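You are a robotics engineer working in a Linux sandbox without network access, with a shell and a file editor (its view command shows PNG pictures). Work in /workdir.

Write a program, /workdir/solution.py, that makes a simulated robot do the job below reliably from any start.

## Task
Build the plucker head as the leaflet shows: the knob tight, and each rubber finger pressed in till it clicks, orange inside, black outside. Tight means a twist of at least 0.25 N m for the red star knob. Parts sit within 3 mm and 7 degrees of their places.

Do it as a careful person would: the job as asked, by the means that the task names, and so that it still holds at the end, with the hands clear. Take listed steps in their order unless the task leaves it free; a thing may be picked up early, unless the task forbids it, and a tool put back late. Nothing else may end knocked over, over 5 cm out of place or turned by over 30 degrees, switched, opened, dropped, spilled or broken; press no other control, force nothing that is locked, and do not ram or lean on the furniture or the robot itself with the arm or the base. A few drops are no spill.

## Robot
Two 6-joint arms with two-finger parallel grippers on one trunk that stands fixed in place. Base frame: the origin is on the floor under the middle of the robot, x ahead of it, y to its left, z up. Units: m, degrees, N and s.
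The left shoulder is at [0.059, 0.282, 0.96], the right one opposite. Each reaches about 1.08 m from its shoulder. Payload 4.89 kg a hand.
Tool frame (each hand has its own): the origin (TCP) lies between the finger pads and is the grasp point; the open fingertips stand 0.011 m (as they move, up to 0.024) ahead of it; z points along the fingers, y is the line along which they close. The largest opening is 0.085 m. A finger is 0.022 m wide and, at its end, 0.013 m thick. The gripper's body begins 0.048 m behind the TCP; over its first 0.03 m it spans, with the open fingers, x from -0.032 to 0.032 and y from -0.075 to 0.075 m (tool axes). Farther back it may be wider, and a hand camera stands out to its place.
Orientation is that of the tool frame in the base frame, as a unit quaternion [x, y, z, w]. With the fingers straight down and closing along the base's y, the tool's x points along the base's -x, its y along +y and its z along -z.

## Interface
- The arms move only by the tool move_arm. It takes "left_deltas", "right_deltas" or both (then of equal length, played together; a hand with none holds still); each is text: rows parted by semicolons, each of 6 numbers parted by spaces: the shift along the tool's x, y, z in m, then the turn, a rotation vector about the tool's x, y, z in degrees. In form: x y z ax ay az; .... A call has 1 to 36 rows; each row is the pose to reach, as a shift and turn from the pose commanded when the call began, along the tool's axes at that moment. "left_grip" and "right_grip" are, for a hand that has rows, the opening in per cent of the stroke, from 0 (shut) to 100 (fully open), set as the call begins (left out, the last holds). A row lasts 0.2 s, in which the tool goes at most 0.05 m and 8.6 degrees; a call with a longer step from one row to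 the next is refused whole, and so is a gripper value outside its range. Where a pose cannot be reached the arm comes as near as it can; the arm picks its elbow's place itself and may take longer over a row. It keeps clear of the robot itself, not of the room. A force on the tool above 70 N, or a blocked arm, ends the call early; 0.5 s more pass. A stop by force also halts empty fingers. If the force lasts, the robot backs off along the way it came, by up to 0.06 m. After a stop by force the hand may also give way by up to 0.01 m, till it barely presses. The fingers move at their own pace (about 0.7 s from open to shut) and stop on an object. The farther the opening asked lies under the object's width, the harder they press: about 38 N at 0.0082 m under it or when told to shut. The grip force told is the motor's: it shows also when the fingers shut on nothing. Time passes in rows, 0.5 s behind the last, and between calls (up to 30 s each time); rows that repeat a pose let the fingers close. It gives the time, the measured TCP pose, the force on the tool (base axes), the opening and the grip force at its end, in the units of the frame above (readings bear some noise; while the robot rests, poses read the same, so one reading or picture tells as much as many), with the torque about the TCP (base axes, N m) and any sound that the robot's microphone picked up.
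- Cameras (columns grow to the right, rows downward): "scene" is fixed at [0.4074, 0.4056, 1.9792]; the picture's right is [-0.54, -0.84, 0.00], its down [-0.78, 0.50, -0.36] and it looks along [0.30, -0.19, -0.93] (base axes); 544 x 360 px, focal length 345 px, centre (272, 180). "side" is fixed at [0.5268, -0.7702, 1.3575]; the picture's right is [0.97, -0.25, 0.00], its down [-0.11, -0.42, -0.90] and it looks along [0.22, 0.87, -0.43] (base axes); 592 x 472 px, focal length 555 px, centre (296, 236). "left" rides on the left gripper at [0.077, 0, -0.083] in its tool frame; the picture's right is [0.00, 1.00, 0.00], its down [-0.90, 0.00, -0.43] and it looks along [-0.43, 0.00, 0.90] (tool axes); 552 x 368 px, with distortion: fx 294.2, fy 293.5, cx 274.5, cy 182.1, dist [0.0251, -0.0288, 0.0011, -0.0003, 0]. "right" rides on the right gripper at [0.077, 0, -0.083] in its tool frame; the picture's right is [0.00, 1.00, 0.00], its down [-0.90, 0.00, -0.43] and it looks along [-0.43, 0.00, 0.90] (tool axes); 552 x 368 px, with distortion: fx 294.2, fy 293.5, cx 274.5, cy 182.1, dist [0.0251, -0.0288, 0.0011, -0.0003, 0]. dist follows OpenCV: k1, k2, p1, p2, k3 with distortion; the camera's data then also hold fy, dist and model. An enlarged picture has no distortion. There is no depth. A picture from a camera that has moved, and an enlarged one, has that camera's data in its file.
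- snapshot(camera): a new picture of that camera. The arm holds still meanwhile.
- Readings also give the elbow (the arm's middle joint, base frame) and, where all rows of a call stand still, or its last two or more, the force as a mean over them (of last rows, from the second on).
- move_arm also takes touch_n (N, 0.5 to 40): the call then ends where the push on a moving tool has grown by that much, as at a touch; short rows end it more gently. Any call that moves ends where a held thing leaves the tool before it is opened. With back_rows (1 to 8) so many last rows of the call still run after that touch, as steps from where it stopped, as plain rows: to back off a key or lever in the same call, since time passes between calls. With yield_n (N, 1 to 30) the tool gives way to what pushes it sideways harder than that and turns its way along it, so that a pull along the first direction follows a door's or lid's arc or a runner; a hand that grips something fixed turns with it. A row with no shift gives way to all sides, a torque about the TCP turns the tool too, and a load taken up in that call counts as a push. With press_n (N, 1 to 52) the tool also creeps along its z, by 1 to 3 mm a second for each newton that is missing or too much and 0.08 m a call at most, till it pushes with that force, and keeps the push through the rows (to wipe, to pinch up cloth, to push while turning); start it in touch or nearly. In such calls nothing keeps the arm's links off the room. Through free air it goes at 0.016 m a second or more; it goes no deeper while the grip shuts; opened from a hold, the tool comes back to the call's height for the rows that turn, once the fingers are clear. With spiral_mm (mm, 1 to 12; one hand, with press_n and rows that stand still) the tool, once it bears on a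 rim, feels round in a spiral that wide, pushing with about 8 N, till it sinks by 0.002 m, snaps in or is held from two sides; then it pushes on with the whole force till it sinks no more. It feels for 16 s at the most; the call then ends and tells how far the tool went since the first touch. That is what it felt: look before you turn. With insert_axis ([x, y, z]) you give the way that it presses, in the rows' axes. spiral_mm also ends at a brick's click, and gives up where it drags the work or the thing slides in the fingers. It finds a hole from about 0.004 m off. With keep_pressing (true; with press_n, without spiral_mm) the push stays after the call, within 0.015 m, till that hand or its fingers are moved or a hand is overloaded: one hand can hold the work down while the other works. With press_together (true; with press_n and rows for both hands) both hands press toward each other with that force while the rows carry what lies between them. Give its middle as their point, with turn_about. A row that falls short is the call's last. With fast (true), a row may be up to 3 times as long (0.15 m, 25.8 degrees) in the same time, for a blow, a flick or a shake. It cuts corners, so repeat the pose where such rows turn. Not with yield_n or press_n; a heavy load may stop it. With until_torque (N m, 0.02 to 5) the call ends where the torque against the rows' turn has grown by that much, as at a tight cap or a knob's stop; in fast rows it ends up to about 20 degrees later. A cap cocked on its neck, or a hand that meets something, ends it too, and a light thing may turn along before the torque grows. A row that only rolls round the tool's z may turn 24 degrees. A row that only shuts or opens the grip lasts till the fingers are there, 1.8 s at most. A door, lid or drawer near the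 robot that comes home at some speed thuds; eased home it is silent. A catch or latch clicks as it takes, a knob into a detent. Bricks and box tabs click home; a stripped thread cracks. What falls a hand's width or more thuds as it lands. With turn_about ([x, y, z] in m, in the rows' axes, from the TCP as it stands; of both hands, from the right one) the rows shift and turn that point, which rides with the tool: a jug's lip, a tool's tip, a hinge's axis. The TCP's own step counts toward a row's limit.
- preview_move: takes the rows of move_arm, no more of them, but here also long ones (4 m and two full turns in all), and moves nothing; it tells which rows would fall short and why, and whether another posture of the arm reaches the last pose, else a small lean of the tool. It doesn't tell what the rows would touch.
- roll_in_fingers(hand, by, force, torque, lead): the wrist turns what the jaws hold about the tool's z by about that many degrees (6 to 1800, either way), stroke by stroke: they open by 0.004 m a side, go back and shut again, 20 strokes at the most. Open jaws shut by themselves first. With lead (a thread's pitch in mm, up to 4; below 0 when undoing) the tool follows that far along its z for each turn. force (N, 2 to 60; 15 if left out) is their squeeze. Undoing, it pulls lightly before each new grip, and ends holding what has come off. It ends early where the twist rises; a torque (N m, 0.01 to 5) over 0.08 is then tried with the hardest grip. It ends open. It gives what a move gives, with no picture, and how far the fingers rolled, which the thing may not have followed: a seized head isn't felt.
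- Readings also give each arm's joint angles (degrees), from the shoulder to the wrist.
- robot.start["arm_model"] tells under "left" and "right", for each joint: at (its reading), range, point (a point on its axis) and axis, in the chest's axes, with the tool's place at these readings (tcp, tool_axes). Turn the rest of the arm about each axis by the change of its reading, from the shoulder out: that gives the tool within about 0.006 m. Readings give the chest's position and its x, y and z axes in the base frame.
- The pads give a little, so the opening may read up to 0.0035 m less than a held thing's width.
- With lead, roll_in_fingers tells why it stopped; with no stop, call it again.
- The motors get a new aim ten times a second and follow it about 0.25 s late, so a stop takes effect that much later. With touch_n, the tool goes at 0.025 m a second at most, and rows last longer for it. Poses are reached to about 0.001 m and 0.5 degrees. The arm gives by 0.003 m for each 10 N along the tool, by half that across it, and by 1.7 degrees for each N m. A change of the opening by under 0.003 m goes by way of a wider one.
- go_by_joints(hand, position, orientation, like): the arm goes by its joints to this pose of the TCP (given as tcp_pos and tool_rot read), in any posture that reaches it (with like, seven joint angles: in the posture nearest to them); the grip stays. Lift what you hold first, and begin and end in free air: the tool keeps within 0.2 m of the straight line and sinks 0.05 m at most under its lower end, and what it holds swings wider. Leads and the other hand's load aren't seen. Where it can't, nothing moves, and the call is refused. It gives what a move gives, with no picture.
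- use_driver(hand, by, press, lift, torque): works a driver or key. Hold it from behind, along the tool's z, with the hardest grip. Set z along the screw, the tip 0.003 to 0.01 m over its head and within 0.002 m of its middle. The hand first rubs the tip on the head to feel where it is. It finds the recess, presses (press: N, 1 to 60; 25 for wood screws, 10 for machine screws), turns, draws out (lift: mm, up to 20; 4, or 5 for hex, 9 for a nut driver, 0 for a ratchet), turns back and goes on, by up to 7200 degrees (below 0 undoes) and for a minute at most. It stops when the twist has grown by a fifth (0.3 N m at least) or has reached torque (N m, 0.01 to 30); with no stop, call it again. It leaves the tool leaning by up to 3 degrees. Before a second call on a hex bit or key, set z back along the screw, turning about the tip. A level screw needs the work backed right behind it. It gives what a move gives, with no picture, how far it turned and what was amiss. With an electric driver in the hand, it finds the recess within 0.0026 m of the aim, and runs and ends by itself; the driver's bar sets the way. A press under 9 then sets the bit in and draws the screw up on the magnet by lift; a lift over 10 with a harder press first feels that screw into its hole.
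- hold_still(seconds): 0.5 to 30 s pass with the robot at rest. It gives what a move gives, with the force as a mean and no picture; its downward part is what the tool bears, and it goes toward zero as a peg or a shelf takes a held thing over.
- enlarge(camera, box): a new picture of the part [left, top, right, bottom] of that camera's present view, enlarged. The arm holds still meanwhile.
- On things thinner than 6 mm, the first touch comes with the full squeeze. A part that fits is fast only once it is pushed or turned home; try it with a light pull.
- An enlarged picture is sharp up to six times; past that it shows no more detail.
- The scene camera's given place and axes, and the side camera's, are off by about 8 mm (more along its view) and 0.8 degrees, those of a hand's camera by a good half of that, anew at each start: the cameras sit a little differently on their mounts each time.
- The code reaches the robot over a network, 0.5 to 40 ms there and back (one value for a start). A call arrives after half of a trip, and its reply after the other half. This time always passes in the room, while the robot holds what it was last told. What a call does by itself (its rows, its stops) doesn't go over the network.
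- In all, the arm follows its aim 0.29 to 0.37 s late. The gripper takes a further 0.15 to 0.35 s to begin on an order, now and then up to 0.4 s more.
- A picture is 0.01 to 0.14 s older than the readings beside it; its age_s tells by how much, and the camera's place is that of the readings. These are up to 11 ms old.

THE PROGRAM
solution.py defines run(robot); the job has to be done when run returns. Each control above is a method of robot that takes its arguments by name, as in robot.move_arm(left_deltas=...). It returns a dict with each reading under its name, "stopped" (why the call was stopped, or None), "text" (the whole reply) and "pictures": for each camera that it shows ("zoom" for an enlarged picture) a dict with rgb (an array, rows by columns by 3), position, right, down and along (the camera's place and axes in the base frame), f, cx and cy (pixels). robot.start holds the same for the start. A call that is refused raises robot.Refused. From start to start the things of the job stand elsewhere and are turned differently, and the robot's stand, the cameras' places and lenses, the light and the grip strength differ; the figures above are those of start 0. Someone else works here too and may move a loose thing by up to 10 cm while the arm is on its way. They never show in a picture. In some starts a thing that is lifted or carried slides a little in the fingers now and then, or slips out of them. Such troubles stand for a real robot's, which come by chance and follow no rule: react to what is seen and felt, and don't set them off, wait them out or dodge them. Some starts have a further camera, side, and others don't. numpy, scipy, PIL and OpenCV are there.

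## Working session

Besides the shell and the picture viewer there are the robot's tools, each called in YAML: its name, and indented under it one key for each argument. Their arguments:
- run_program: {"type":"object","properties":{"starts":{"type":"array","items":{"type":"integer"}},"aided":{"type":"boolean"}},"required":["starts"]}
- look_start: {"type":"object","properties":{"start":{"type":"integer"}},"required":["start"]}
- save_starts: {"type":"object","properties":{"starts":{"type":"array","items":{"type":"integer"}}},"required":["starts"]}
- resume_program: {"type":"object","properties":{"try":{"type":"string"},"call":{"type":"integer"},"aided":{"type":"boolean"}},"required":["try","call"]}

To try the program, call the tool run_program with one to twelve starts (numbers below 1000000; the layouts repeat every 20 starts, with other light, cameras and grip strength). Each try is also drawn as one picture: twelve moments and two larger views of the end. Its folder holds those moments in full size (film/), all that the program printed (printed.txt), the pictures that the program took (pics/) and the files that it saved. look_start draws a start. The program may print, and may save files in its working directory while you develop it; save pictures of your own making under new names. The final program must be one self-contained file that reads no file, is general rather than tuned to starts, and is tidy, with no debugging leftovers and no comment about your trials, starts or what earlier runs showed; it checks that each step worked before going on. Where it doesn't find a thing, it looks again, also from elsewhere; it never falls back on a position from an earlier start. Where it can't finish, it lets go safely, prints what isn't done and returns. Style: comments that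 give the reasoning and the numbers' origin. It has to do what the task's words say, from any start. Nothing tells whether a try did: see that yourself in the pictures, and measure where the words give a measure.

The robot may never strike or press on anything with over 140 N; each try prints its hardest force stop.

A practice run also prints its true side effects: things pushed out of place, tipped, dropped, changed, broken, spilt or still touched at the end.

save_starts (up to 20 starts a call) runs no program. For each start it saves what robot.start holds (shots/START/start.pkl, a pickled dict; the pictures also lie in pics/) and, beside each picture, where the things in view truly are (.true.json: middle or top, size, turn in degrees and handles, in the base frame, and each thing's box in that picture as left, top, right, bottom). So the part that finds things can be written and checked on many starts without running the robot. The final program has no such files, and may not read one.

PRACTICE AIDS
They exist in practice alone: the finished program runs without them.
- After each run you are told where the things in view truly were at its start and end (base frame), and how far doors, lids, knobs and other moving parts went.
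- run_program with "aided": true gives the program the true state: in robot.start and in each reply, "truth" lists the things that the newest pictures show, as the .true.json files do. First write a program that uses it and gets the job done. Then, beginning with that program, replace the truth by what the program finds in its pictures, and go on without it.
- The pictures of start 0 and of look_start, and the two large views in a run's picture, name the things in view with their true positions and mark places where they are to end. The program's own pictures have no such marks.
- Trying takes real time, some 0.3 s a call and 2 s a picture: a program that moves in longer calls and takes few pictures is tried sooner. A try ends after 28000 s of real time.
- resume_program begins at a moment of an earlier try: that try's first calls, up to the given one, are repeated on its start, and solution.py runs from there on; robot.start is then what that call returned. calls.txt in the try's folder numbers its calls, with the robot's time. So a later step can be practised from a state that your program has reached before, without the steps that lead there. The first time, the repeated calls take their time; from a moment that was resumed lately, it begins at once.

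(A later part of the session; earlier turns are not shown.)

```bash
cd /workdir && cat src/d_job.py
```

```text
# ---------------------------------------------------------------------------------------------
# The job
# ---------------------------------------------------------------------------------------------
# Per part: its width in the jaws, the height on it where the pads bear, and how far their tips go
# beyond that. The tips stay over whatever the part rests on; for the thin washer, by 1 mm only.
GRIPS = dict(ring=(54, 6, 3), plate=(42, 22, 5), washer=(36, 4.5, 3.5), knob=(43, 14, 6.5),
             orange=(19, 82, 14), black=(19, 82, 14))
GRIPS = {kind: np.array(values) * MM for kind, values in GRIPS.items()}
SHANK_WIDTH = 22 * MM
SPARE = 15 * MM                   # the jaws come down this much wider than the part
# Per part, over the hub's underside: where its hole meets the first close fit, and its seat.
STACK = dict(ring=(47 * MM, 35.5 * MM), plate=(75 * MM, 48.5 * MM), washer=(101.5 * MM, 78.5 * MM),
             knob=(101.5 * MM, 95 * MM))
KNOB_HOME = 88 * MM               # the knob's underside when it is screwed down on the washer
KNOB_TORQUE = 0.55                # N m: well over the 0.25 that counts as tight
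STUB = 12 * MM                    # how deep a finger goes into the plate
PITCHES = np.arange(0, 46, 7.5)   # leans of the hand on an upright finger: a leaning hand reaches farther
SPINS = np.array([about_z(yaw) for yaw in np.arange(0, 360, 7.5)])
UPRIGHT = 12                      # degrees; a finger that tilts more would have toppled
CONTACT = 30                      # the cost of a pose in which the hand may brush against something
RELAY = 25                        # the cost of standing a finger down for the other arm
TRIES = 8                         # per step
NOTHING = np.zeros((0, 4))


def holds(part, pitches):
    """Tool poses that hold the part by its top, for every pitch and every spin about its axis."""
    width, height, beyond = GRIPS[part.kind]
    R = np.array([part.R @ SPINS @ leaning(pitch) for pitch in pitches]).reshape(-1, 3, 3)
    return part.at(height) - R[..., 2] * (fingertip(width) - beyond), R


def side_holds(finger):
    """Tool poses that hold a lying finger from above, with their costs. The cheap ones are on its
    shank, and leave its top free for the other hand."""
    level, floor = unit(np.cross(UP, finger.axis)), max(lowest(finger), TABLE)
    jaws = hand_boxes(SHANK_WIDTH + SPARE)[:2]
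    poses = []
    for closing, tip_over, lean in itertools.product((level, -level), range(-30, 31, 15), range(-60, 61, 10)):
        y = turn(finger.axis * np.radians(tip_over)) @ closing      # tipped about the finger's axis
        square = unit(np.cross(y, finger.axis))
        z = turn(y * np.radians(lean)) @ square * -np.sign(square[2])       # leaning along it
        R = np.array([np.cross(y, z), y, z]).T
        for height in (13, 34, 41, 55, 69, 83):
            p = finger.at(height * MM) - z * (fingertip(SHANK_WIDTH) - 8 * MM)
            # Backed off as far as the open jaws need to clear what the finger lies on.
            short = max(0, floor + 2 * MM + hang(R, jaws) - p[2]) / max(-z[2], 0.1)
            covers_top = height > 41 or z @ finger.axis < -0.55
            cost = (tip_over / 10) ** 2 + (lean / 20) ** 2 + abs(height - 34) / 7 + RELAY * covers_top
            poses.append((p - z * short, R, cost if short < (4 + abs(lean) / 10) * MM else np.inf))
    return tuple(np.array(column) for column in zip(*poses))


def overlap(part, middle):
    """Seen from above: how far the part reaches into the plate at that place, with 8 mm to spare."""
    balls = balls_of(part)
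    return np.max(RADIUS["plate"] + 8 * MM + balls[:, 3] - np.linalg.norm((balls[:, :3] - middle)[:, :2], axis=1))


class Job:
    """What is known of the bench, and the steps of the leaflet."""

    def __init__(self, robot):
        self.robot = robot
        self.left, self.right = self.arms = Arm(robot, "left"), Arm(robot, "right")
        self.views, self.surveys = [], 0      # pictures of the last survey; none once they are out of date
        self.parts = {}                       # all but the fingers, wherever they are
        self.mounted = []
        self.fingers, self.seated = [], []    # loose ones, and those in the plate
        self.tray_rim = NOTHING
        self.footprints = np.zeros((0, 2))    # where things were seen to stand: between them there is bench
        self.misses = []                      # tool poses at which a grasp has failed

    # ---- moving about ------------------------------------------------------------------------
    @property
    def ceiling(self):
        """A height 13 mm over everything on the job's part of the bench."""
        tops = [finger.at(HEIGHT[finger.kind])[2] for finger in self.fingers + self.seated]
        return max([TABLE + 0.11] + tops) + 13 * MM

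    def headroom(self, part):
        """How far over that place the part is carried."""
        return self.ceiling + sag(part) - part.p[2]

    def park(self, arm):
        p = np.array([0.45, 0.55 * arm.sign, TABLE + 0.31])
        if np.linalg.norm(arm.p - p) > 0.03:
            arm.travel(p, leaning(0), self.ceiling)

    def other(self, arm):
        return self.right if arm is self.left else self.left

    def look_from(self, arm, target, radius, distance, *sides):
        """One picture from each side, given as (slant, bearing)."""
        self.park(self.other(arm))
        return [arm.look_from(target, radius, distance, *side, self.ceiling) for side in sides]

    def nearest_arm(self, p):
        return min((arm for arm in self.arms if arm.calibrated or arm is self.left),
                   key=lambda arm: np.linalg.norm(p - arm.base))

    # ---- finding things ----------------------------------------------------------------------
    def survey(self, arms):
        """Six wide pictures per arm, along its half of the bench; from other places each time."""
        self.views = []
        for arm in sorted(arms, key=lambda arm: abs(arm.p[1])):
            stations = np.linspace(0.62, -0.04, 6) if arm is self.left else np.linspace(-0.5, 0.08, 6)
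            if abs(arm.p[1] - stations[0]) > abs(arm.p[1] - stations[-1]):
                stations = stations[::-1]
            for k, y in enumerate(stations):
                x, slant = (0.86, 25) if (k + self.surveys) % 2 else (0.77, 38)
                target = np.array([x, y + 0.03 * (self.surveys % 3 - 1), TABLE])
                self.views += self.look_from(arm, target, None, 0.42, (slant, round(-0.5 * arm.heading(target))))
        self.surveys += 1

    def calibrate(self, arm, plate, known):
        """Fits the arm's camera mount, and the plate's pose unless it is known, to the plate's holes."""
        views = self.look_from(arm, plate.middle, 0.115, 0.26, (25, 55), (15, 0), (25, -55), (55, 0))
        before = arm.camera_error.copy()
        for seen in candidates("plate", views[1:2], plate.p[2], 2):
            if known:
                arm.camera_error[:3] += (plate.p - seen.p) @ views[1].tool
                seen = plate.copy()
            slack = (0.2, 0.2, 0.2, 0.05, 0.05, 0.1) if known else (8, 8, 8, 2, 2, 3)
            share = fit(seen, views, 8 * MM, slack, error=arm.camera_error)
            note("calibrate", arm.side, share, seen, arm.camera_error[:3] * 1e3, np.degrees(arm.camera_error[3:]))  #DEV
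            [show(view, [seen]) for view in views]  #DEV
            if share > 0.75:
                arm.calibrated = True
                return seen
            arm.camera_error[:] = before
        return None

    def make_ready(self, arm):
        """The right camera is calibrated on the plate as the left one has measured it."""
        if not arm.calibrated and not self.calibrate(arm, self.parts["plate"], known=True):
            raise Mishap(f"the {arm.side} camera could not be calibrated")

    def inspect(self, part, arm=None):
        """Refines the pose of the hub or a flat part from close by; returns the share of its outline seen."""
        arm = arm or self.nearest_arm(part.p)
        guesses = [part.copy()]
        if part.kind == "hub":
            views = self.look_from(arm, part.at(0.025), 0.11, 0.28, (45, -45), (15, 0), (45, 35))
            slack = 6, 6, 4, 0.05, 0.05, 3
        else:
            views = self.look_from(arm, part.middle, RADIUS[part.kind] + 0.02, 0.24, (45, 25), (20, -15))
            if part.kind == "knob":     # its lobes may have turned
                guesses += [Part("knob", part.p, part.R @ about_z(yaw)) for yaw in (15, 30, 45)]
            slack = (6, 6, 2, 0.5, 0.5, 1.5) if part.kind in self.mounted else (6, 6, 6, 8, 8, 15)
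        for finger in self.seated:
            hide(finger, views)
        shares = [fit(guess, views, 6 * MM, slack) for guess in guesses]
        best = guesses[np.argmax(shares)]
        part.share = fit(best, views, 2 * MM, slack)
        part.p, part.R = best.p, best.R
        note(np.round(shares, 2))  #DEV
        note("inspect", part, round(part.share, 2))  #DEV
        [show(view, [part]) for view in views]  #DEV
        return part.share

    def spot(self, kind, least=0.5):
        """The hub or a flat part, if the last survey shows that share of its outline and a close look
        bears it out. A part may lie on the bench, on its seat, or fallen on the hub or the plate."""
        floors = [2 * MM] if kind == "hub" else [2 * MM, STACK[kind][1], 16 * MM, 36 * MM, 62 * MM, 80 * MM]
        slack, clearly = ((6, 6, 6, 0.05, 0.05, 3), 0.55) if kind == "hub" else ((6, 6, 8, 6, 6, 15), 0.65)
        for floor in floors:
            for part in candidates(kind, self.views, TABLE + floor, 3):
                if not self.left.calibrated:        # the plate is sought first, for this purpose
                    part = self.calibrate(self.left, part, known=False)
                    if part:
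                        return part
                elif fit(part, self.views, 6 * MM, slack) > least and self.inspect(part) > clearly:
                    return part
        return None

    def find(self, kind):
        """Finds the hub or a flat part; surveys again, from other places, if need be."""
        for attempt, least in enumerate((0.5, 0.4, 0.3)):
            if attempt:
                self.survey(self.arms if self.left.calibrated else [self.left])
            part = self.spot(kind, least)
            if part:
                return part
        raise Mishap(f"the {kind} is nowhere to be seen")

    def follow_head(self):
        """The hub stands loose, and a push can shift it. Measures it anew, by the plate once that
        covers it, and moves along what is known to be on it."""
        before = self.parts["plate" if "plate" in self.mounted else "hub"].copy()
        now = before.copy()
        if self.inspect(now, self.left) < 0.6:
            now = self.spot(before.kind)
        if now is None:                 # it is hidden by what is on it
            return
        spin = max((now.R @ about_z(yaw) @ before.R.T for yaw in range(0, 360, REPEATS[now.kind])), key=np.trace)
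        note("head moved", (now.p - before.p) * 1e3, np.degrees(Rotation.from_matrix(spin).as_rotvec()))  #DEV
        for part in [self.parts[kind] for kind in self.mounted] + self.seated:
            part.p, part.R = now.p + spin @ (part.p - before.p), spin @ part.R

    def find_tray_rim(self):
        """The green tray's rim stands 9 mm over the bench, in the way of jaws that take a flat part."""
        sums = sum(view.flatten(np.dstack([view.clear * view.likeness("tray"), view.clear]), GRID, TABLE + 7 * MM)
                   for view in self.views)
        green = cv2.morphologyEx(np.uint8(sums[..., 0] > 0.5 * sums[..., 1] + 0.2), cv2.MORPH_OPEN, np.ones((3, 3)))
        outlines = cv2.findContours(green, cv2.RETR_EXTERNAL, cv2.CHAIN_APPROX_NONE)[0]
        if outlines:
            middle, size, angle = cv2.minAreaRect(max(outlines, key=cv2.contourArea))
            rim = rectangle(0.0, np.array(size) * GRID.cell / 2 - 3 * MM, 0)[:, :3] @ about_z(90 - angle).T
            self.tray_rim = np.c_[GRID.point(*middle[::-1], TABLE + 4.5 * MM) + rim, np.full(len(rim), 4.5 * MM)]
            note("tray", GRID.point(*middle[::-1], 0) * 1e3, np.array(size) * 2.5, angle)  #DEV

    def find_rack(self):
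        """The fingers' rack matters only as a thing to keep clear of."""
        for rack in candidates("rack", self.views, TABLE, 2):
            share = fit(rack, self.views, 6 * MM, (6, 6, 2, 0.05, 0.05, 3))
            note("rack", rack, round(share, 2))  #DEV
            if share > 0.6:
                self.parts["rack"] = rack
                return

    def find_loose_fingers(self):
        """Lists the fingers of the last survey. Shadows and the leaflet's drawings pass for one now
        and then, but with less of their outline; so those, and any that lie, get a closer look."""
        known = [self.parts["hub"]] + self.seated
        found = find_fingers(self.views, known)
        note("fingers", *["\n      %s %.2f" % (f, f.share) for f in found])  #DEV
        if "knob" not in self.mounted:          # so far they are only things to keep clear of
            self.fingers = [finger for finger in found if finger.share > 0.6]
            return
        self.fingers = [finger for finger in found if finger.share > 0.7 and finger.tilt < UPRIGHT]
        for guess in [finger for finger in found if finger not in self.fingers]:
            listed = [finger for finger in self.fingers + self.seated if finger.kind == guess.kind]
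            if len(listed) < len(HOLES[guess.kind][1]) \
                    and all(np.linalg.norm(finger.middle - guess.middle) > 0.015 for finger in listed):
                views = self.look_from(self.nearest_arm(guess.p), guess.middle, 0.11, 0.32,
                                       (35, -45), (15, 0), (50, 0), (35, 45))
                more = find_fingers(views, known + self.fingers)
                note("closer", guess, *["\n      %s %.2f" % (f, f.share) for f in more])  #DEV
                [show(view, more) for view in views]  #DEV
                self.fingers += [finger for finger in more if finger.share > 0.6]
        [show(view, self.fingers) for view in self.views]  #DEV

    def take_stock(self):
        """Finds whatever is still loose, unless the last survey still holds."""
        if self.views:
            return
        self.survey([arm for arm in self.arms if arm.calibrated or arm is self.left])
        if self.mounted:
            self.follow_head()
        for kind in ("plate", "hub", "ring", "washer", "knob"):
            if kind not in self.mounted:
                self.parts[kind] = self.find(kind)
        self.mounted = self.mounted or ["hub"]          # the leaflet's step 1: it stands upright already
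        self.find_tray_rim()
        self.find_rack()
        self.find_loose_fingers()
        things = [self.parts[kind] for kind in ("hub", "rack") if kind in self.parts]
        feet = [finger.p[None] for finger in self.fingers if finger.share > 0.75 and finger.tilt < UPRIGHT]
< truncated lines 260-560 >
    # ---- steps 2 to 5: the stack on the hub --------------------------------------------------
    def seat_of(self, kind):
        hub = self.parts["hub"]
        return Part(kind, hub.at(STACK[kind][1]), hub.R)

    def is_seated(self, part):
        off = part.p - self.seat_of(part.kind).p
        low = KNOB_HOME - STACK["knob"][1] if part.kind == "knob" else 0
        return np.hypot(*off[:2]) < 3 * MM and low - 2.5 * MM < off[2] < 2.5 * MM and part.tilt < 6

    def clear_way(self):
        """Sets aside the fingers that the plate would come down on or cover."""
        for finger in list(self.fingers):
            if overlap(finger, self.parts["hub"].p) > 2 * MM:
                self.set_aside(finger)

    def feed(self, arm, goal):
        """Carries the held part over the hub, and lets it down onto its seat."""
        def height():       # if it sits deep in the jaws, their tips land first, and it slides down the last bit
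            return min(arm.load().p[2], arm.tips) - goal.p[2]

        spin = self.carry(arm, goal)
        for radius in (3, 5):
            self.hover(arm, goal, STACK[goal.kind][0] - STACK[goal.kind][1] + 4 * MM, spin)
            self.lower(arm, goal)
            if height() > 1.5 * MM:     # a plain push first: a spiral that begins on the seat drags the hub
                arm.press(8)
            if height() > 1.5 * MM:
                arm.feel_in(10, radius)
            note("fed", arm.load(), (arm.load().p - goal.p) * 1e3)  #DEV
            if height() < 3.5 * MM:
                return
            arm.move((arm.p + 4 * MM * UP, arm.R))
            arm.measure_load()
        raise Mishap(f"the {goal.kind} does not go onto the hub")

    def mount(self, kind):
        self.take_stock()
        part, goal = self.parts[kind], self.seat_of(kind)
        if not self.is_seated(part):
            if kind == "plate":
                self.clear_way()
            self.make_room(part, lambda balls: self.top_costs(self.nearest_arm(part.p), part, balls)[2].min())
            options = [(self.top_grasp(arm, part, pitch)[0] + self.top_costs(arm, goal, NOTHING)[2][pitch].min()
                        + 10 * (not arm.calibrated), arm, pitch) for arm in self.arms for pitch in (0, 1)]
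            _, arm, pitch = min(options, key=lambda option: option[0])
            self.make_ready(arm)
            self.pick(arm, part, self.top_grasp(arm, part, pitch))
            self.feed(arm, goal)
            part = Part(kind, goal.p, arm.load().R)
            self.release(arm)
            if self.inspect(part, arm) < 0.6 or not self.is_seated(part):
                raise Mishap(f"the {kind} is not on its seat")
        self.parts[kind] = part
        if kind == "knob":
            self.tighten(part)
            self.inspect(self.parts["plate"], self.left)        # its holes' final places
            self.views = []             # the fingers have yet to be surveyed with both cameras
        self.mounted.append(kind)

    def tighten(self, knob):
        """Screws the knob down till the wrist feels the torque, and sees that it has come home."""
        p, R = holds(Part("knob", knob.p), [0])
        arm = min(self.arms, key=lambda arm: arm.strain(p, R).min() + 10 * (not arm.calibrated))
        best = arm.strain(p, R).argmin()
        self.park(self.other(arm))
        arm.travel(p[best] + 0.02 * UP, R[best], self.ceiling, GRIPS["knob"][0] + SPARE)
        arm.settle(p[best], R[best], touch=8)
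        # Six turns bring it down; one call makes about three.
        tight = any("torque asked for" in arm.roll(1800, KNOB_TORQUE) for _ in range(6))
        self.release(arm)
        knob.p[2] = self.parts["hub"].p[2] + KNOB_HOME
        if not tight or self.inspect(knob, arm) < 0.6 or knob.p[2] > self.parts["hub"].p[2] + KNOB_HOME + 2.5 * MM:
            raise Mishap("the knob is not down and tight")

    # ---- steps 6 and 7: the fingers ----------------------------------------------------------
    def free_holes(self, colour):
        plate = self.parts["plate"]
        holes = [Part(colour, plate.at(HEIGHT["plate"] - STUB) + plate.R @ middle) for middle in hole_middles(colour)]
        return [hole for hole in holes if all(np.linalg.norm(hole.p - finger.p) > 0.01 for finger in self.seated)]

    def meeting(self, giver, taker, pitch):
        """The cheapest way for the two hands to meet at the giver's finger: the cost, the giver's tool
        pose, and the taker's in the finger's frame."""
        spots = {(self.parts["hub"].p[0] - 0.08, -0.05): 0, (0.66, 0.0): 3}     # over the bench if both reach there
        options = []
        for spot, height, rise, bearing in itertools.product(spots, (0.09, 0.16), (35, 50, 65, 80), (60, 90, 120)):
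            axis = np.cos(np.radians(rise)) * bearings(bearing * taker.sign) + np.sin(np.radians(rise)) * UP
            finger = Part(giver.held.kind, np.r_[spot, self.ceiling + height] - 0.045 * axis, swing(UP, axis))
            R = finger.R @ SPINS @ giver.held.R.T
            p = finger.p - R @ giver.held.p
            # The giver comes from its own side, which keeps the wrists apart. To point back at the
            # robot, it would have to pass through its full stretch.
            giving = giver.strain(p, R) + 20 * np.maximum(0.3 + R[:, 1, 2] * giver.sign, 0)
            giving[(R[:, 0, 2] < 0) | (p[:, 2] - giver.hang(p, R) < self.ceiling)] = np.inf
            k = giving.argmin()
            q, Q = holds(finger, [pitch])
            gap = taker.clearance(q, Q, GRIPS[finger.kind][0] + SPARE, giver.balls(p[k], R[k], SHANK_WIDTH))
            taking = np.maximum(taker.strain(q, Q), taker.strain(q + 0.06 * axis, Q)) \
                + (np.maximum(25 * MM - gap, 0) / (4 * MM)) ** 2
            j = taking.argmin()
            hold = R[k] @ giver.held.R
            options.append((giving[k] + taking[j] + spots[spot] + 20 * (height - 0.09),
                            (p[k], R[k]), ((q[j] - finger.p) @ hold, hold.T @ Q[j])))
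        return min(options, key=lambda option: option[0])

    def hand_over(self, giver, taker, pitch):
        """Passes a finger that is held by its shank to the other hand, which takes it by its top."""
        cost, pose, (hold_p, hold_R) = self.meeting(giver, taker, pitch)
        note("handover cost", round(cost, 1), pose[0], pose[1][:, 2], pose[1] @ giver.held.axis)  #DEV
        if cost > CONTACT:
            giver.taken_at = self.open_place(giver)
            raise Mishap("the second hand has no room at the finger, which is laid down for a better hold")
        giver.travel(*pose, self.ceiling)
        giver.measure_load(self.fingers + self.seated)
        finger = giver.load()
        p, R, width = finger.p + finger.R @ hold_p, finger.R @ hold_R, GRIPS[finger.kind][0]
        try:
            taker.travel(p + 0.06 * finger.axis, R, self.ceiling, width + SPARE)
            taker.settle(p + 0.04 * finger.axis, R)
            show(taker.look(finger.middle, 0.07), [finger])  #DEV
            taker.settle(p, R, touch=6)
            taker.set_jaws(0)
            if abs(taker.opening - width) > 4 * MM:
                raise Mishap("the second hand missed the finger")
        except Mishap:
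            taker.set_jaws(width + SPARE)
            taker.move((taker.p + 0.06 * finger.axis, taker.R))
            self.park(taker)
            raise
        taker.take(finger)
        taker.taken_at = None
        giver.set_jaws(SHANK_WIDTH + 20 * MM)
        giver.settle(giver.p - 0.08 * giver.R[:, 2], giver.R)
        self.park(giver)
        taker.measure_load(self.fingers + self.seated)

    def fetch(self, arm, finger, pitch):
        """Gets the finger into the arm's hand, held by its top with the pitch of that number."""
        if finger.tilt < UPRIGHT:
            self.pick(arm, finger, self.top_grasp(arm, finger, pitch))
            arm.taken_at = None
        else:
            giver = self.other(arm)
            self.pick(giver, finger, self.side_grasp(giver, finger, self.obstacles([finger])))
            self.hand_over(giver, arm, PITCHES[pitch])

    def fetch_costs(self, finger, balls):
        """By arm and pitch: the cost of fetching the finger from among the balls."""
        if finger.tilt < UPRIGHT:
            return np.array([self.top_costs(arm, finger, balls)[2].min(1) for arm in self.arms])
        return np.array([self.side_grasp(self.other(arm), finger, balls)[0] + (PITCHES / 20) ** 2
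                         for arm in self.arms])

    def set_aside(self, finger):
        """Stands the finger on a free place."""
        cost = self.fetch_costs(finger, self.obstacles([finger])) + [[0], [10 * (not self.right.calibrated)]]
        side, pitch = np.unravel_index(cost.argmin(), cost.shape)
        arm = self.arms[side]
        self.make_ready(arm if finger.tilt < UPRIGHT else self.right)
        note("ASIDE", finger, arm.side, PITCHES[pitch], cost.min())  #DEV
        self.fetch(arm, finger, pitch)
        self.stand(arm, arm)

    def make_room(self, part, cost_among):
        """Sets aside a finger that leaves the hand no room at the part; returns whether there was one."""
        def cost_without(*fingers):
            return cost_among(self.obstacles([part, *fingers]))

        away = {finger: np.linalg.norm(finger.middle - part.middle) for finger in self.fingers if finger is not part}
        near = [finger for finger in away if away[finger] < 0.15]
        if not near or not cost_without() > cost_without(*near) + CONTACT / 2:
            return False
        self.set_aside(min(near, key=lambda finger: cost_without(finger) + 20 * away[finger]))
        return True

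    def choose(self, colour):
        """The next finger of that colour, its hole, the arm that inserts it, that hand's pitch, and the
        other hand's pitch if that has to bring the finger within reach first.

        Fingers are shared out over the holes at the least total cost, rated as if all other holes
        were full. The pair that would then be hardest goes first, while there is still room; a
        finger that is hemmed in by loose ones waits till they are gone, and one that has fallen on
        the plate goes before all."""
        holes = self.free_holes(colour)
        fingers = [finger for finger in self.fingers if finger.kind == colour]
        placing = np.array([[self.top_costs(arm, hole, self.obstacles([hole], holes))[2].min(1) for arm in self.arms]
                            for hole in holes])

        def totals(direct):             # by finger, hole, arm and pitch
            relayed = direct[:, ::-1].min(2, keepdims=True) + RELAY
            return np.minimum(np.minimum(direct, relayed)[:, None] + placing, 500)

        alone = totals(np.array([self.fetch_costs(finger, self.obstacles(self.fingers, holes)) for finger in fingers]))
        direct = np.array([self.fetch_costs(finger, self.obstacles([finger], holes)) for finger in fingers])
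        now = totals(direct)
        urgency = np.where(now.min((2, 3)) < 500, 3 * alone.min((2, 3)) - 2 * now.min((2, 3)), -np.inf)
        urgency += [[1000 * (lowest(finger) > TABLE + 0.04)] for finger in fingers]
        pairs = list(zip(*optimize.linear_sum_assignment(alone.min((2, 3)))))
        note("pairs", [(int(f), int(h), round(float(alone[f, h].min()), 1), round(float(now[f, h].min()), 1)) for f, h in pairs])  #DEV
        f, h = max(pairs, key=urgency.__getitem__)
        arm, pitch = np.unravel_index(now[f, h].argmin(), now[f, h].shape)
        first_pitch = direct[f, 1 - arm].argmin() if direct[f, 1 - arm].min() + RELAY < direct[f, arm, pitch] else None
        return fingers[f], holes[h], self.arms[arm], pitch, first_pitch

    def insert(self, arm, hole):
        """Presses the held finger in till it clicks; each new try feels wider and presses harder."""
        for newtons, radius in ((20, 3), (26, 5), (32, 7)):
            self.hover(arm, hole, STUB + 6 * MM, self.carry(arm, hole))
            arm.feel_in(newtons, radius)
            note("fed", arm.load(), (arm.load().p - hole.p) * 1e3, arm.heard("snap", "click"))  #DEV
            if arm.heard("snap", "click") or arm.resists_pull():
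                self.seated.append(hole)
                self.release(arm)
                return
        raise Mishap(f"the {hole.kind} finger does not click in")

    def fit_finger(self, colour):
        self.make_ready(self.right)
        for _ in range(4):
            self.take_stock()
            if not any(finger.kind == colour for finger in self.fingers):
                raise Mishap(f"no {colour} finger is to be seen")
            finger, hole, arm, pitch, first_pitch = self.choose(colour)
            if not self.make_room(finger, lambda balls: self.fetch_costs(finger, balls).min()):
                break
        else:
            raise Mishap(f"there is no room at the {colour} finger")
        note("CHOICE", finger, "->", hole, arm.side, PITCHES[pitch], first_pitch)  #DEV
        if first_pitch is not None:
            self.fetch(self.other(arm), finger, first_pitch)
            finger = self.stand(self.other(arm), arm)
        self.fetch(arm, finger, pitch)
        self.insert(arm, hole)

    # ---- the whole ---------------------------------------------------------------------------
    def retry(self, step, *arguments):
        """Does the step. After a mishap the hands are freed, and it begins anew with a fresh survey."""
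        for attempt in range(TRIES):
            try:
                if attempt:
                    self.views = []
                    for arm in self.arms:
                        self.let_go(arm)
                return step(*arguments)
            except Mishap as mishap:
                print(mishap)
                note("MISHAP", mishap)  #DEV
        raise Mishap(f"Giving up after {TRIES} tries")

    def build(self):
        for kind in STACK:
            self.retry(self.mount, kind)
        for colour in FINGERS:
            while self.free_holes(colour):
                self.retry(self.fit_finger, colour)

    def left_to_do(self):
        steps = [kind for kind in STACK if kind not in self.mounted]
        for colour in FINGERS:
            count = len(HOLES[colour][1]) - sum(finger.kind == colour for finger in self.seated)
            steps += [f"{count} {colour} finger(s)"] * (count > 0)
        return steps

    def withdraw(self):
        """Ends with both hands empty and away from the bench."""
        for arm in sorted(self.arms, key=lambda arm: arm.held is None):
            for step in (self.let_go, self.park):
                try:
                    step(arm)
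                except Mishap as mishap:
                    print(mishap)


def run(robot):
    job = Job(robot)
    DEV["job"] = job  #DEV
    try:
        job.build()
        print("The plucker head is built.")
    except Mishap as mishap:
        print(f"{mishap}. Not done: {', '.join(job.left_to_do())}")
    finally:  #DEV
        finish()  #DEV
    job.withdraw()
```

run_program:
  starts: [301,303,306,309,312,314,318,319]
  aided: true

```text
start 301: the program ran to its end; ended at 933 s after 425 calls; force stops 0; side effects: none; picture: runs/048_start301/film.png
truly, at the start (base frame, m): plucker hub middle [0.73, 0.073, 0.891], turned -93.0 degrees; blue seal ring middle [0.687, 0.46, 0.85], turned -90.0 degrees; white finger plate middle [0.832, 0.375, 0.859], turned -70.0 degrees; brass washer middle [0.628, 0.368, 0.844], turned -127.0 degrees; red star knob middle [0.653, 0.226, 0.853], turned -38.0 degrees; black rubber finger middle [0.858, -0.017, 0.888], turned 137.0 degrees; black rubber finger middle [0.637, -0.243, 0.888], turned -113.0 degrees; black rubber finger middle [0.642, -0.347, 0.888], turned -161.0 degrees; black rubber finger middle [0.785, -0.369, 0.888], turned -24.0 degrees; black rubber finger middle [0.762, -0.31, 0.894], turned -90.0 degrees; black rubber finger middle [0.632, -0.079, 0.888], turned 79.0 degrees; black rubber finger middle [0.824, -0.19, 0.894], turned -90.0 degrees; black rubber finger middle [0.709, -0.076, 0.888], turned 6.0 degrees; orange rubber finger middle [0.835, -0.386, 0.888], turned -86.0 degrees; orange rubber finger middle [0.772, -0.075, 0.888], turned -137.0 degrees; orange rubber finger middle [0.762, -0.25, 0.894], turned -90.0 degrees
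truly, at the end (base frame, m): plucker hub middle [0.73, 0.073, 0.891], turned -93.0 degrees; blue seal ring middle [0.729, 0.073, 0.882], turned -150.0 degrees; white finger plate middle [0.73, 0.073, 0.903], turned -93.0 degrees; brass washer middle [0.73, 0.073, 0.923], turned -142.0 degrees; red star knob middle [0.73, 0.073, 0.938], turned -71.0 degrees; black rubber finger middle [0.803, 0.099, 0.939], turned 161.0 degrees; black rubber finger middle [0.8, 0.04, 0.939], turned -128.0 degrees; black rubber finger middle [0.658, 0.047, 0.939], turned -116.0 degrees; black rubber finger middle [0.661, 0.106, 0.939], turned 80.0 degrees; black rubber finger middle [0.697, 0.003, 0.939], turned -68.0 degrees; black rubber finger middle [0.763, 0.142, 0.939], turned 109.0 degrees; black rubber finger middle [0.756, 0.0, 0.939], turned -105.0 degrees; black rubber finger middle [0.704, 0.145, 0.939], turned 27.0 degrees; orange rubber finger middle [0.776, 0.07, 0.939], turned -56.0 degrees; orange rubber finger middle [0.732, 0.119, 0.939], turned -116.0 degrees; orange rubber finger middle [0.728, 0.027, 0.939], turned -67.0 degrees
The plucker head is built.

start 303: the program ran to its end; ended at 1120 s after 503 calls; force stops 0; side effects: none; picture: runs/048_start303/film.png
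truly, at the start (base frame, m): plucker hub middle [0.74, -0.028, 0.891], turned -89.0 degrees; blue seal ring middle [0.819, 0.473, 0.846], turned -164.0 degrees; white finger plate middle [0.832, 0.275, 0.859], turned -70.0 degrees; brass washer middle [0.688, 0.094, 0.844], turned 25.0 degrees; red star knob middle [0.671, 0.231, 0.854], turned 174.0 degrees; black rubber finger middle [0.649, -0.145, 0.888], turned -61.0 degrees; black rubber finger middle [0.7, -0.35, 0.894], turned -90.0 degrees; black rubber finger middle [0.636, -0.499, 0.888], turned 92.0 degrees; black rubber finger middle [0.839, -0.519, 0.888], turned 9.0 degrees; black rubber finger middle [0.623, -0.318, 0.888], turned -107.0 degrees; black rubber finger middle [0.628, -0.234, 0.888], turned -102.0 degrees; black rubber finger middle [0.809, -0.166, 0.888], turned 174.0 degrees; black rubber finger middle [0.824, -0.35, 0.894], turned -90.0 degrees; orange rubber finger middle [0.859, -0.139, 0.888], turned 73.0 degrees; orange rubber finger middle [0.76, -0.145, 0.888], turned -55.0 degrees; orange rubber finger middle [0.685, -0.53, 0.888], turned -29.0 degrees
truly, at the end (base frame, m): plucker hub middle [0.74, -0.028, 0.891], turned -89.0 degrees; blue seal ring middle [0.74, -0.027, 0.882], turned 160.0 degrees; white finger plate middle [0.74, -0.028, 0.903], turned -89.0 degrees; brass washer middle [0.741, -0.028, 0.923], turned 54.0 degrees; red star knob middle [0.74, -0.028, 0.938], turned 114.0 degrees; black rubber finger middle [0.77, -0.098, 0.939], turned -77.0 degrees; black rubber finger middle [0.769, 0.044, 0.939], turned -56.0 degrees; black rubber finger middle [0.71, 0.043, 0.939], turned 119.0 degrees; black rubber finger middle [0.811, 0.003, 0.939], turned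 77.0 degrees; black rubber finger middle [0.669, 0.001, 0.939], turned -115.0 degrees; black rubber finger middle [0.812, -0.056, 0.939], turned -101.0 degrees; black rubber finger middle [0.669, -0.058, 0.939], turned -149.0 degrees; black rubber finger middle [0.711, -0.099, 0.939], turned 18.0 degrees; orange rubber finger middle [0.74, 0.018, 0.939], turned 89.0 degrees; orange rubber finger middle [0.786, -0.027, 0.939], turned -81.0 degrees; orange rubber finger middle [0.694, -0.028, 0.939], turned 16.0 degrees
the black part left the right hand
The plucker head is built.

start 306: the program ran to its end; ended at 959 s after 420 calls; force stops 0; side effects: none; picture: runs/048_start306/film.png
truly, at the start (base frame, m): plucker hub middle [0.731, 0.08, 0.891], turned 91.0 degrees; blue seal ring middle [0.687, 0.41, 0.85], turned -90.0 degrees; white finger plate middle [0.832, 0.325, 0.859], turned -70.0 degrees; brass washer middle [0.671, 0.51, 0.844], turned 57.0 degrees; red star knob middle [0.687, 0.243, 0.854], turned -90.0 degrees; black rubber finger middle [0.771, -0.038, 0.888], turned -142.0 degrees; black rubber finger middle [0.691, -0.098, 0.888], turned -115.0 degrees; black rubber finger middle [0.631, -0.148, 0.888], turned -93.0 degrees; black rubber finger middle [0.85, 0.024, 0.888], turned -122.0 degrees; black rubber finger middle [0.752, -0.431, 0.888], turned -8.0 degrees; black rubber finger middle [0.804, -0.169, 0.894], turned -78.0 degrees; black rubber finger middle [0.759, -0.09, 0.888], turned -28.0 degrees; black rubber finger middle [0.709, -0.439, 0.888], turned -94.0 degrees; orange rubber finger middle [0.668, -0.04, 0.888], turned 14.0 degrees; orange rubber finger middle [0.839, -0.413, 0.888],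 turned -81.0 degrees; orange rubber finger middle [0.848, -0.058, 0.888], turned 22.0 degrees
truly, at the end (base frame, m): plucker hub middle [0.731, 0.08, 0.891], turned 91.0 degrees; blue seal ring middle [0.732, 0.081, 0.882], turned -143.0 degrees; white finger plate middle [0.731, 0.08, 0.903], turned -89.0 degrees; brass washer middle [0.731, 0.081, 0.923], turned 12.0 degrees; red star knob middle [0.731, 0.08, 0.938], turned -115.0 degrees; black rubber finger middle [0.759, 0.152, 0.939], turned -164.0 degrees; black rubber finger middle [0.7, 0.15, 0.939], turned -92.0 degrees; black rubber finger middle [0.802, 0.111, 0.939], turned -48.0 degrees; black rubber finger middle [0.661, 0.049, 0.939], turned -160.0 degrees; black rubber finger middle [0.703, 0.008, 0.939], turned 22.0 degrees; black rubber finger middle [0.762, 0.01, 0.939], turned -93.0 degrees; black rubber finger middle [0.803, 0.052, 0.939], turned -36.0 degrees; black rubber finger middle [0.66, 0.108, 0.939], turned -94.0 degrees; orange rubber finger middle [0.777, 0.081, 0.939], turned 28.0 degrees; orange rubber finger middle [0.685, 0.079, 0.939], turned -43.0 degrees; orange rubber finger middle [0.73, 0.126, 0.939], turned 45.0 degrees
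The plucker head is built.

start 309: the program ran to its end; ended at 1030 s after 480 calls; force stops 0; side effects: none; picture: runs/048_start309/film.png
truly, at the start (base frame, m): plucker hub middle [0.798, 0.119, 0.891], turned 10.0 degrees; blue seal ring middle [0.687, 0.46, 0.85], turned -90.0 degrees; white finger plate middle [0.832, 0.375, 0.859], turned -70.0 degrees; brass washer middle [0.627, 0.412, 0.844], turned -2.0 degrees; red star knob middle [0.633, 0.31, 0.853], turned 10.0 degrees; black rubber finger middle [0.713, -0.01, 0.888], turned -83.0 degrees; black rubber finger middle [0.813, -0.406, 0.888], turned 78.0 degrees; black rubber finger middle [0.628, -0.082, 0.888], turned 2.0 degrees; black rubber finger middle [0.812, -0.042, 0.888], turned 20.0 degrees; black rubber finger middle [0.705, -0.439, 0.888], turned -166.0 degrees; black rubber finger middle [0.668, 0.056, 0.888], turned -15.0 degrees; black rubber finger middle [0.824, -0.19, 0.894], turned -90.0 degrees; black rubber finger middle [0.824, -0.25, 0.894], turned -90.0 degrees; orange rubber finger middle [0.737, -0.063, 0.888], turned -2.0 degrees; orange rubber finger middle [0.637, -0.337, 0.888], turned 177.0 degrees; orange rubber finger middle [0.762, -0.25, 0.894], turned -90.0 degrees
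truly, at the end (base frame, m): plucker hub middle [0.798, 0.119, 0.891], turned 10.0 degrees; blue seal ring middle [0.799, 0.119, 0.882], turned -143.0 degrees; white finger plate middle [0.799, 0.119, 0.903], turned -83.0 degrees; brass washer middle [0.798, 0.118, 0.923], turned -18.0 degrees; red star knob middle [0.798, 0.119, 0.938], turned -45.0 degrees; black rubber finger middle [0.866, 0.157, 0.939], turned -16.0 degrees; black rubber finger middle [0.778, 0.045, 0.939], turned 108.0 degrees; black rubber finger middle [0.819, 0.193, 0.939], turned 50.0 degrees; black rubber finger middle [0.873, 0.098, 0.939], turned 5.0 degrees; black rubber finger middle [0.731, 0.081, 0.939], turned -122.0 degrees; black rubber finger middle [0.836, 0.052, 0.939], turned -15.0 degrees; black rubber finger middle [0.761, 0.186, 0.939], turned -66.0 degrees; black rubber finger middle [0.724, 0.14, 0.939], turned -105.0 degrees; orange rubber finger middle [0.844, 0.124, 0.939], turned 21.0 degrees; orange rubber finger middle [0.753, 0.114, 0.939], turned -138.0 degrees; orange rubber finger middle [0.793, 0.165, 0.939], turned -60.0 degrees
the washer part left the left hand
the black part left the left hand
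The plucker head is built.

start 312: the program ran to its end; ended at 969 s after 444 calls; force stops 0; side effects: none; picture: runs/048_start312/film.png
truly, at the start (base frame, m): plucker hub middle [0.758, 0.092, 0.891], turned -103.0 degrees; blue seal ring middle [0.689, 0.456, 0.85], turned -90.0 degrees; white finger plate middle [0.834, 0.371, 0.859], turned -70.0 degrees; brass washer middle [0.696, 0.553, 0.844], turned -56.0 degrees; red star knob middle [0.669, 0.31, 0.855], turned -14.0 degrees; black rubber finger middle [0.7, -0.13, 0.894], turned -90.0 degrees; black rubber finger middle [0.645, -0.05, 0.888], turned -137.0 degrees; black rubber finger middle [0.643, -0.317, 0.888], turned 132.0 degrees; black rubber finger middle [0.644, -0.125, 0.888], turned -107.0 degrees; black rubber finger middle [0.783, -0.448, 0.888], turned 154.0 degrees; black rubber finger middle [0.785, -0.048, 0.888], turned -17.0 degrees; black rubber finger middle [0.621, -0.258, 0.888], turned 2.0 degrees; black rubber finger middle [0.91, -0.184, 0.855], turned 91.0 degrees; orange rubber finger middle [0.698, -0.066, 0.888], turned 117.0 degrees; orange rubber finger middle [0.625, 0.065, 0.888], turned 105.0 degrees; orange rubber finger middle [0.802, -0.387, 0.888], turned -19.0 degrees
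truly, at the end (base frame, m): plucker hub middle [0.758, 0.092, 0.891], turned -103.0 degrees; blue seal ring middle [0.759, 0.092, 0.882], turned -148.0 degrees; white finger plate middle [0.759, 0.091, 0.903], turned -102.0 degrees; brass washer middle [0.759, 0.092, 0.923], turned -117.0 degrees; red star knob middle [0.758, 0.092, 0.938], turned -74.0 degrees; black rubber finger middle [0.772, 0.016, 0.939], turned -98.0 degrees; black rubber finger middle [0.745, 0.167, 0.939], turned -122.0 degrees; black rubber finger middle [0.715, 0.028, 0.939], turned 154.0 degrees; black rubber finger middle [0.803, 0.154, 0.939], turned -86.0 degrees; black rubber finger middle [0.683, 0.078, 0.939], turned -161.0 degrees; black rubber finger middle [0.834, 0.105, 0.939], turned -3.0 degrees; black rubber finger middle [0.822, 0.047, 0.939], turned -13.0 degrees; black rubber finger middle [0.695, 0.135, 0.939], turned 140.0 degrees; orange rubber finger middle [0.804, 0.081, 0.939], turned 132.0 degrees; orange rubber finger middle [0.768, 0.136, 0.939], turned 113.0 degrees; orange rubber finger middle [0.749, 0.046, 0.939], turned 11.0 degrees
The plucker head is built.

start 314: the program ran to its end; ended at 978 s after 440 calls; force stops 0; side effects: none; picture: runs/048_start314/film.png
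truly, at the start (base frame, m): plucker hub middle [0.816, 0.154, 0.891], turned -77.0 degrees; blue seal ring middle [0.655, 0.239, 0.846], turned -90.0 degrees; white finger plate middle [0.832, 0.425, 0.859], turned -70.0 degrees; brass washer middle [0.684, 0.425, 0.848], turned -90.0 degrees; red star knob middle [0.687, 0.343, 0.854], turned -90.0 degrees; black rubber finger middle [0.763, -0.022, 0.888], turned -8.0 degrees; black rubber finger middle [0.639, -0.031, 0.888], turned 10.0 degrees; black rubber finger middle [0.7, -0.26, 0.894], turned -90.0 degrees; black rubber finger middle [0.667, 0.015, 0.888], turned 173.0 degrees; black rubber finger middle [0.647, -0.333, 0.888], turned -107.0 degrees; black rubber finger middle [0.627, -0.209, 0.888], turned 109.0 degrees; black rubber finger middle [0.91, -0.165, 0.855], turned -96.0 degrees; black rubber finger middle [0.829, 0.023, 0.888], turned -89.0 degrees; orange rubber finger middle [0.629, -0.284, 0.888], turned -70.0 degrees; orange rubber finger middle [0.676, 0.097, 0.888], turned 145.0 degrees; orange rubber finger middle [0.715, -0.33, 0.888], turned -141.0 degrees
truly, at the end (base frame, m): plucker hub middle [0.816, 0.154, 0.891], turned -78.0 degrees; blue seal ring middle [0.816, 0.155, 0.882], turned -128.0 degrees; white finger plate middle [0.816, 0.154, 0.903], turned -78.0 degrees; brass washer middle [0.817, 0.154, 0.923], turned -106.0 degrees; red star knob middle [0.816, 0.154, 0.938], turned -128.0 degrees; black rubber finger middle [0.86, 0.091, 0.939], turned -4.0 degrees; black rubber finger middle [0.74, 0.168, 0.939], turned 10.0 degrees; black rubber finger middle [0.879, 0.198, 0.939], turned -2.0 degrees; black rubber finger middle [0.829, 0.23, 0.939], turned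 -120.0 degrees; black rubber finger middle [0.752, 0.11, 0.939], turned -61.0 degrees; black rubber finger middle [0.891, 0.141, 0.939], turned 108.0 degrees; black rubber finger middle [0.772, 0.217, 0.939], turned 26.0 degrees; black rubber finger middle [0.802, 0.078, 0.939], turned -82.0 degrees; orange rubber finger middle [0.861, 0.164, 0.939], turned -48.0 degrees; orange rubber finger middle [0.806, 0.199, 0.939], turned 157.0 degrees; orange rubber finger middle [0.771, 0.144, 0.939], turned -96.0 degrees
The plucker head is built.

start 318: the program ran to its end; ended at 995 s after 443 calls; force stops 0; side effects: none; picture: runs/048_start318/film.png
truly, at the start (base frame, m): plucker hub middle [0.747, 0.07, 0.891], turned -90.0 degrees; blue seal ring middle [0.687, 0.46, 0.85], turned -90.0 degrees; white finger plate middle [0.832, 0.375, 0.859], turned -70.0 degrees; brass washer middle [0.627, 0.363, 0.844], turned 37.0 degrees; red star knob middle [0.728, 0.198, 0.85], turned -86.0 degrees; black rubber finger middle [0.638, -0.045, 0.888], turned 132.0 degrees; black rubber finger middle [0.63, -0.255, 0.888], turned 86.0 degrees; black rubber finger middle [0.873, -0.038, 0.851], turned 144.0 degrees; black rubber finger middle [0.763, -0.072, 0.888], turned -133.0 degrees; black rubber finger middle [0.629, -0.142, 0.888], turned 117.0 degrees; black rubber finger middle [0.629, 0.125, 0.888], turned -117.0 degrees; black rubber finger middle [0.829, -0.204, 0.894], turned -102.0 degrees; black rubber finger middle [0.757, -0.373, 0.888], turned 47.0 degrees; orange rubber finger middle [0.825, -0.044, 0.889], turned 44.0 degrees; orange rubber finger middle [0.849, -0.398, 0.888], turned 72.0 degrees; orange rubber finger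 middle [0.707, -0.364, 0.888], turned 2.0 degrees
truly, at the end (base frame, m): plucker hub middle [0.747, 0.07, 0.891], turned -90.0 degrees; blue seal ring middle [0.747, 0.071, 0.882], turned -150.0 degrees; white finger plate middle [0.747, 0.07, 0.903], turned -90.0 degrees; brass washer middle [0.747, 0.07, 0.923], turned 22.0 degrees; red star knob middle [0.747, 0.07, 0.938], turned -70.0 degrees; black rubber finger middle [0.817, 0.04, 0.939], turned 117.0 degrees; black rubber finger middle [0.717, -0.001, 0.939], turned 102.0 degrees; black rubber finger middle [0.718, 0.141, 0.939], turned 18.0 degrees; black rubber finger middle [0.818, 0.098, 0.939], turned -96.0 degrees; black rubber finger middle [0.775, -0.002, 0.939], turned 125.0 degrees; black rubber finger middle [0.777, 0.14, 0.939], turned -102.0 degrees; black rubber finger middle [0.676, 0.1, 0.939], turned -124.0 degrees; black rubber finger middle [0.675, 0.041, 0.939], turned 84.0 degrees; orange rubber finger middle [0.747, 0.116, 0.939], turned 70.0 degrees; orange rubber finger middle [0.746, 0.024, 0.939], turned 101.0 degrees; orange rubber finger middle [0.701, 0.07, 0.939], turned 40.0 degrees
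The plucker head is built.

start 319: the program ran to its end; ended at 1381 s after 594 calls; force stops 0; side effects: none; picture: runs/048_start319/film.png
truly, at the start (base frame, m): plucker hub middle [0.747, 0.02, 0.891], turned -90.0 degrees; blue seal ring middle [0.704, 0.521, 0.846], turned -148.0 degrees; white finger plate middle [0.832, 0.325, 0.859], turned -70.0 degrees; brass washer middle [0.648, 0.341, 0.849], turned -150.0 degrees; red star knob middle [0.63, 0.193, 0.853], turned 70.0 degrees; black rubber finger middle [0.751, -0.118, 0.888], turned 155.0 degrees; black rubber finger middle [0.624, -0.231, 0.888], turned 53.0 degrees; black rubber finger middle [0.625, -0.334, 0.888], turned -1.0 degrees; black rubber finger middle [0.67, -0.09, 0.888], turned 101.0 degrees; black rubber finger middle [0.825, -0.36, 0.894], turned 139.0 degrees; black rubber finger middle [0.816, -0.092, 0.888], turned 99.0 degrees; black rubber finger middle [0.857, 0.013, 0.888], turned 93.0 degrees; black rubber finger middle [0.824, -0.3, 0.894], turned -90.0 degrees; orange rubber finger middle [0.642, -0.158, 0.888], turned -80.0 degrees; orange rubber finger middle [0.634, -0.035, 0.888], turned 104.0 degrees; orange rubber finger middle [0.845, -0.476, 0.888], turned -43.0 degrees
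truly, at the end (base frame, m): plucker hub middle [0.747, 0.02, 0.891], turned -90.0 degrees; blue seal ring middle [0.747, 0.019, 0.882], turned 172.0 degrees; white finger plate middle [0.747, 0.019, 0.903], turned -90.0 degrees; brass washer middle [0.747, 0.021, 0.923], turned 170.0 degrees; red star knob middle [0.747, 0.02, 0.938], turned 7.0 degrees; black rubber finger middle [0.818, 0.049, 0.939], turned -174.0 degrees; black rubber finger middle [0.818, -0.01, 0.939], turned 45.0 degrees; black rubber finger middle [0.718, -0.052, 0.939], turned 22.0 degrees; black rubber finger middle [0.776, -0.052, 0.939], turned 71.0 degrees; black rubber finger middle [0.676, -0.01, 0.939], turned 177.0 degrees; black rubber finger middle [0.776, 0.091, 0.939], turned 128.0 degrees; black rubber finger middle [0.717, 0.091, 0.939], turned 107.0 degrees; black rubber finger middle [0.676, 0.049, 0.939], turned -105.0 degrees; orange rubber finger middle [0.793, 0.02, 0.939], turned -66.0 degrees; orange rubber finger middle [0.747, -0.027, 0.939], turned 102.0 degrees; orange rubber finger middle [0.747, 0.065, 0.939], turned 45.0 degrees
something came up with the washer part
the orange part left the right hand
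The plucker head is built.
```

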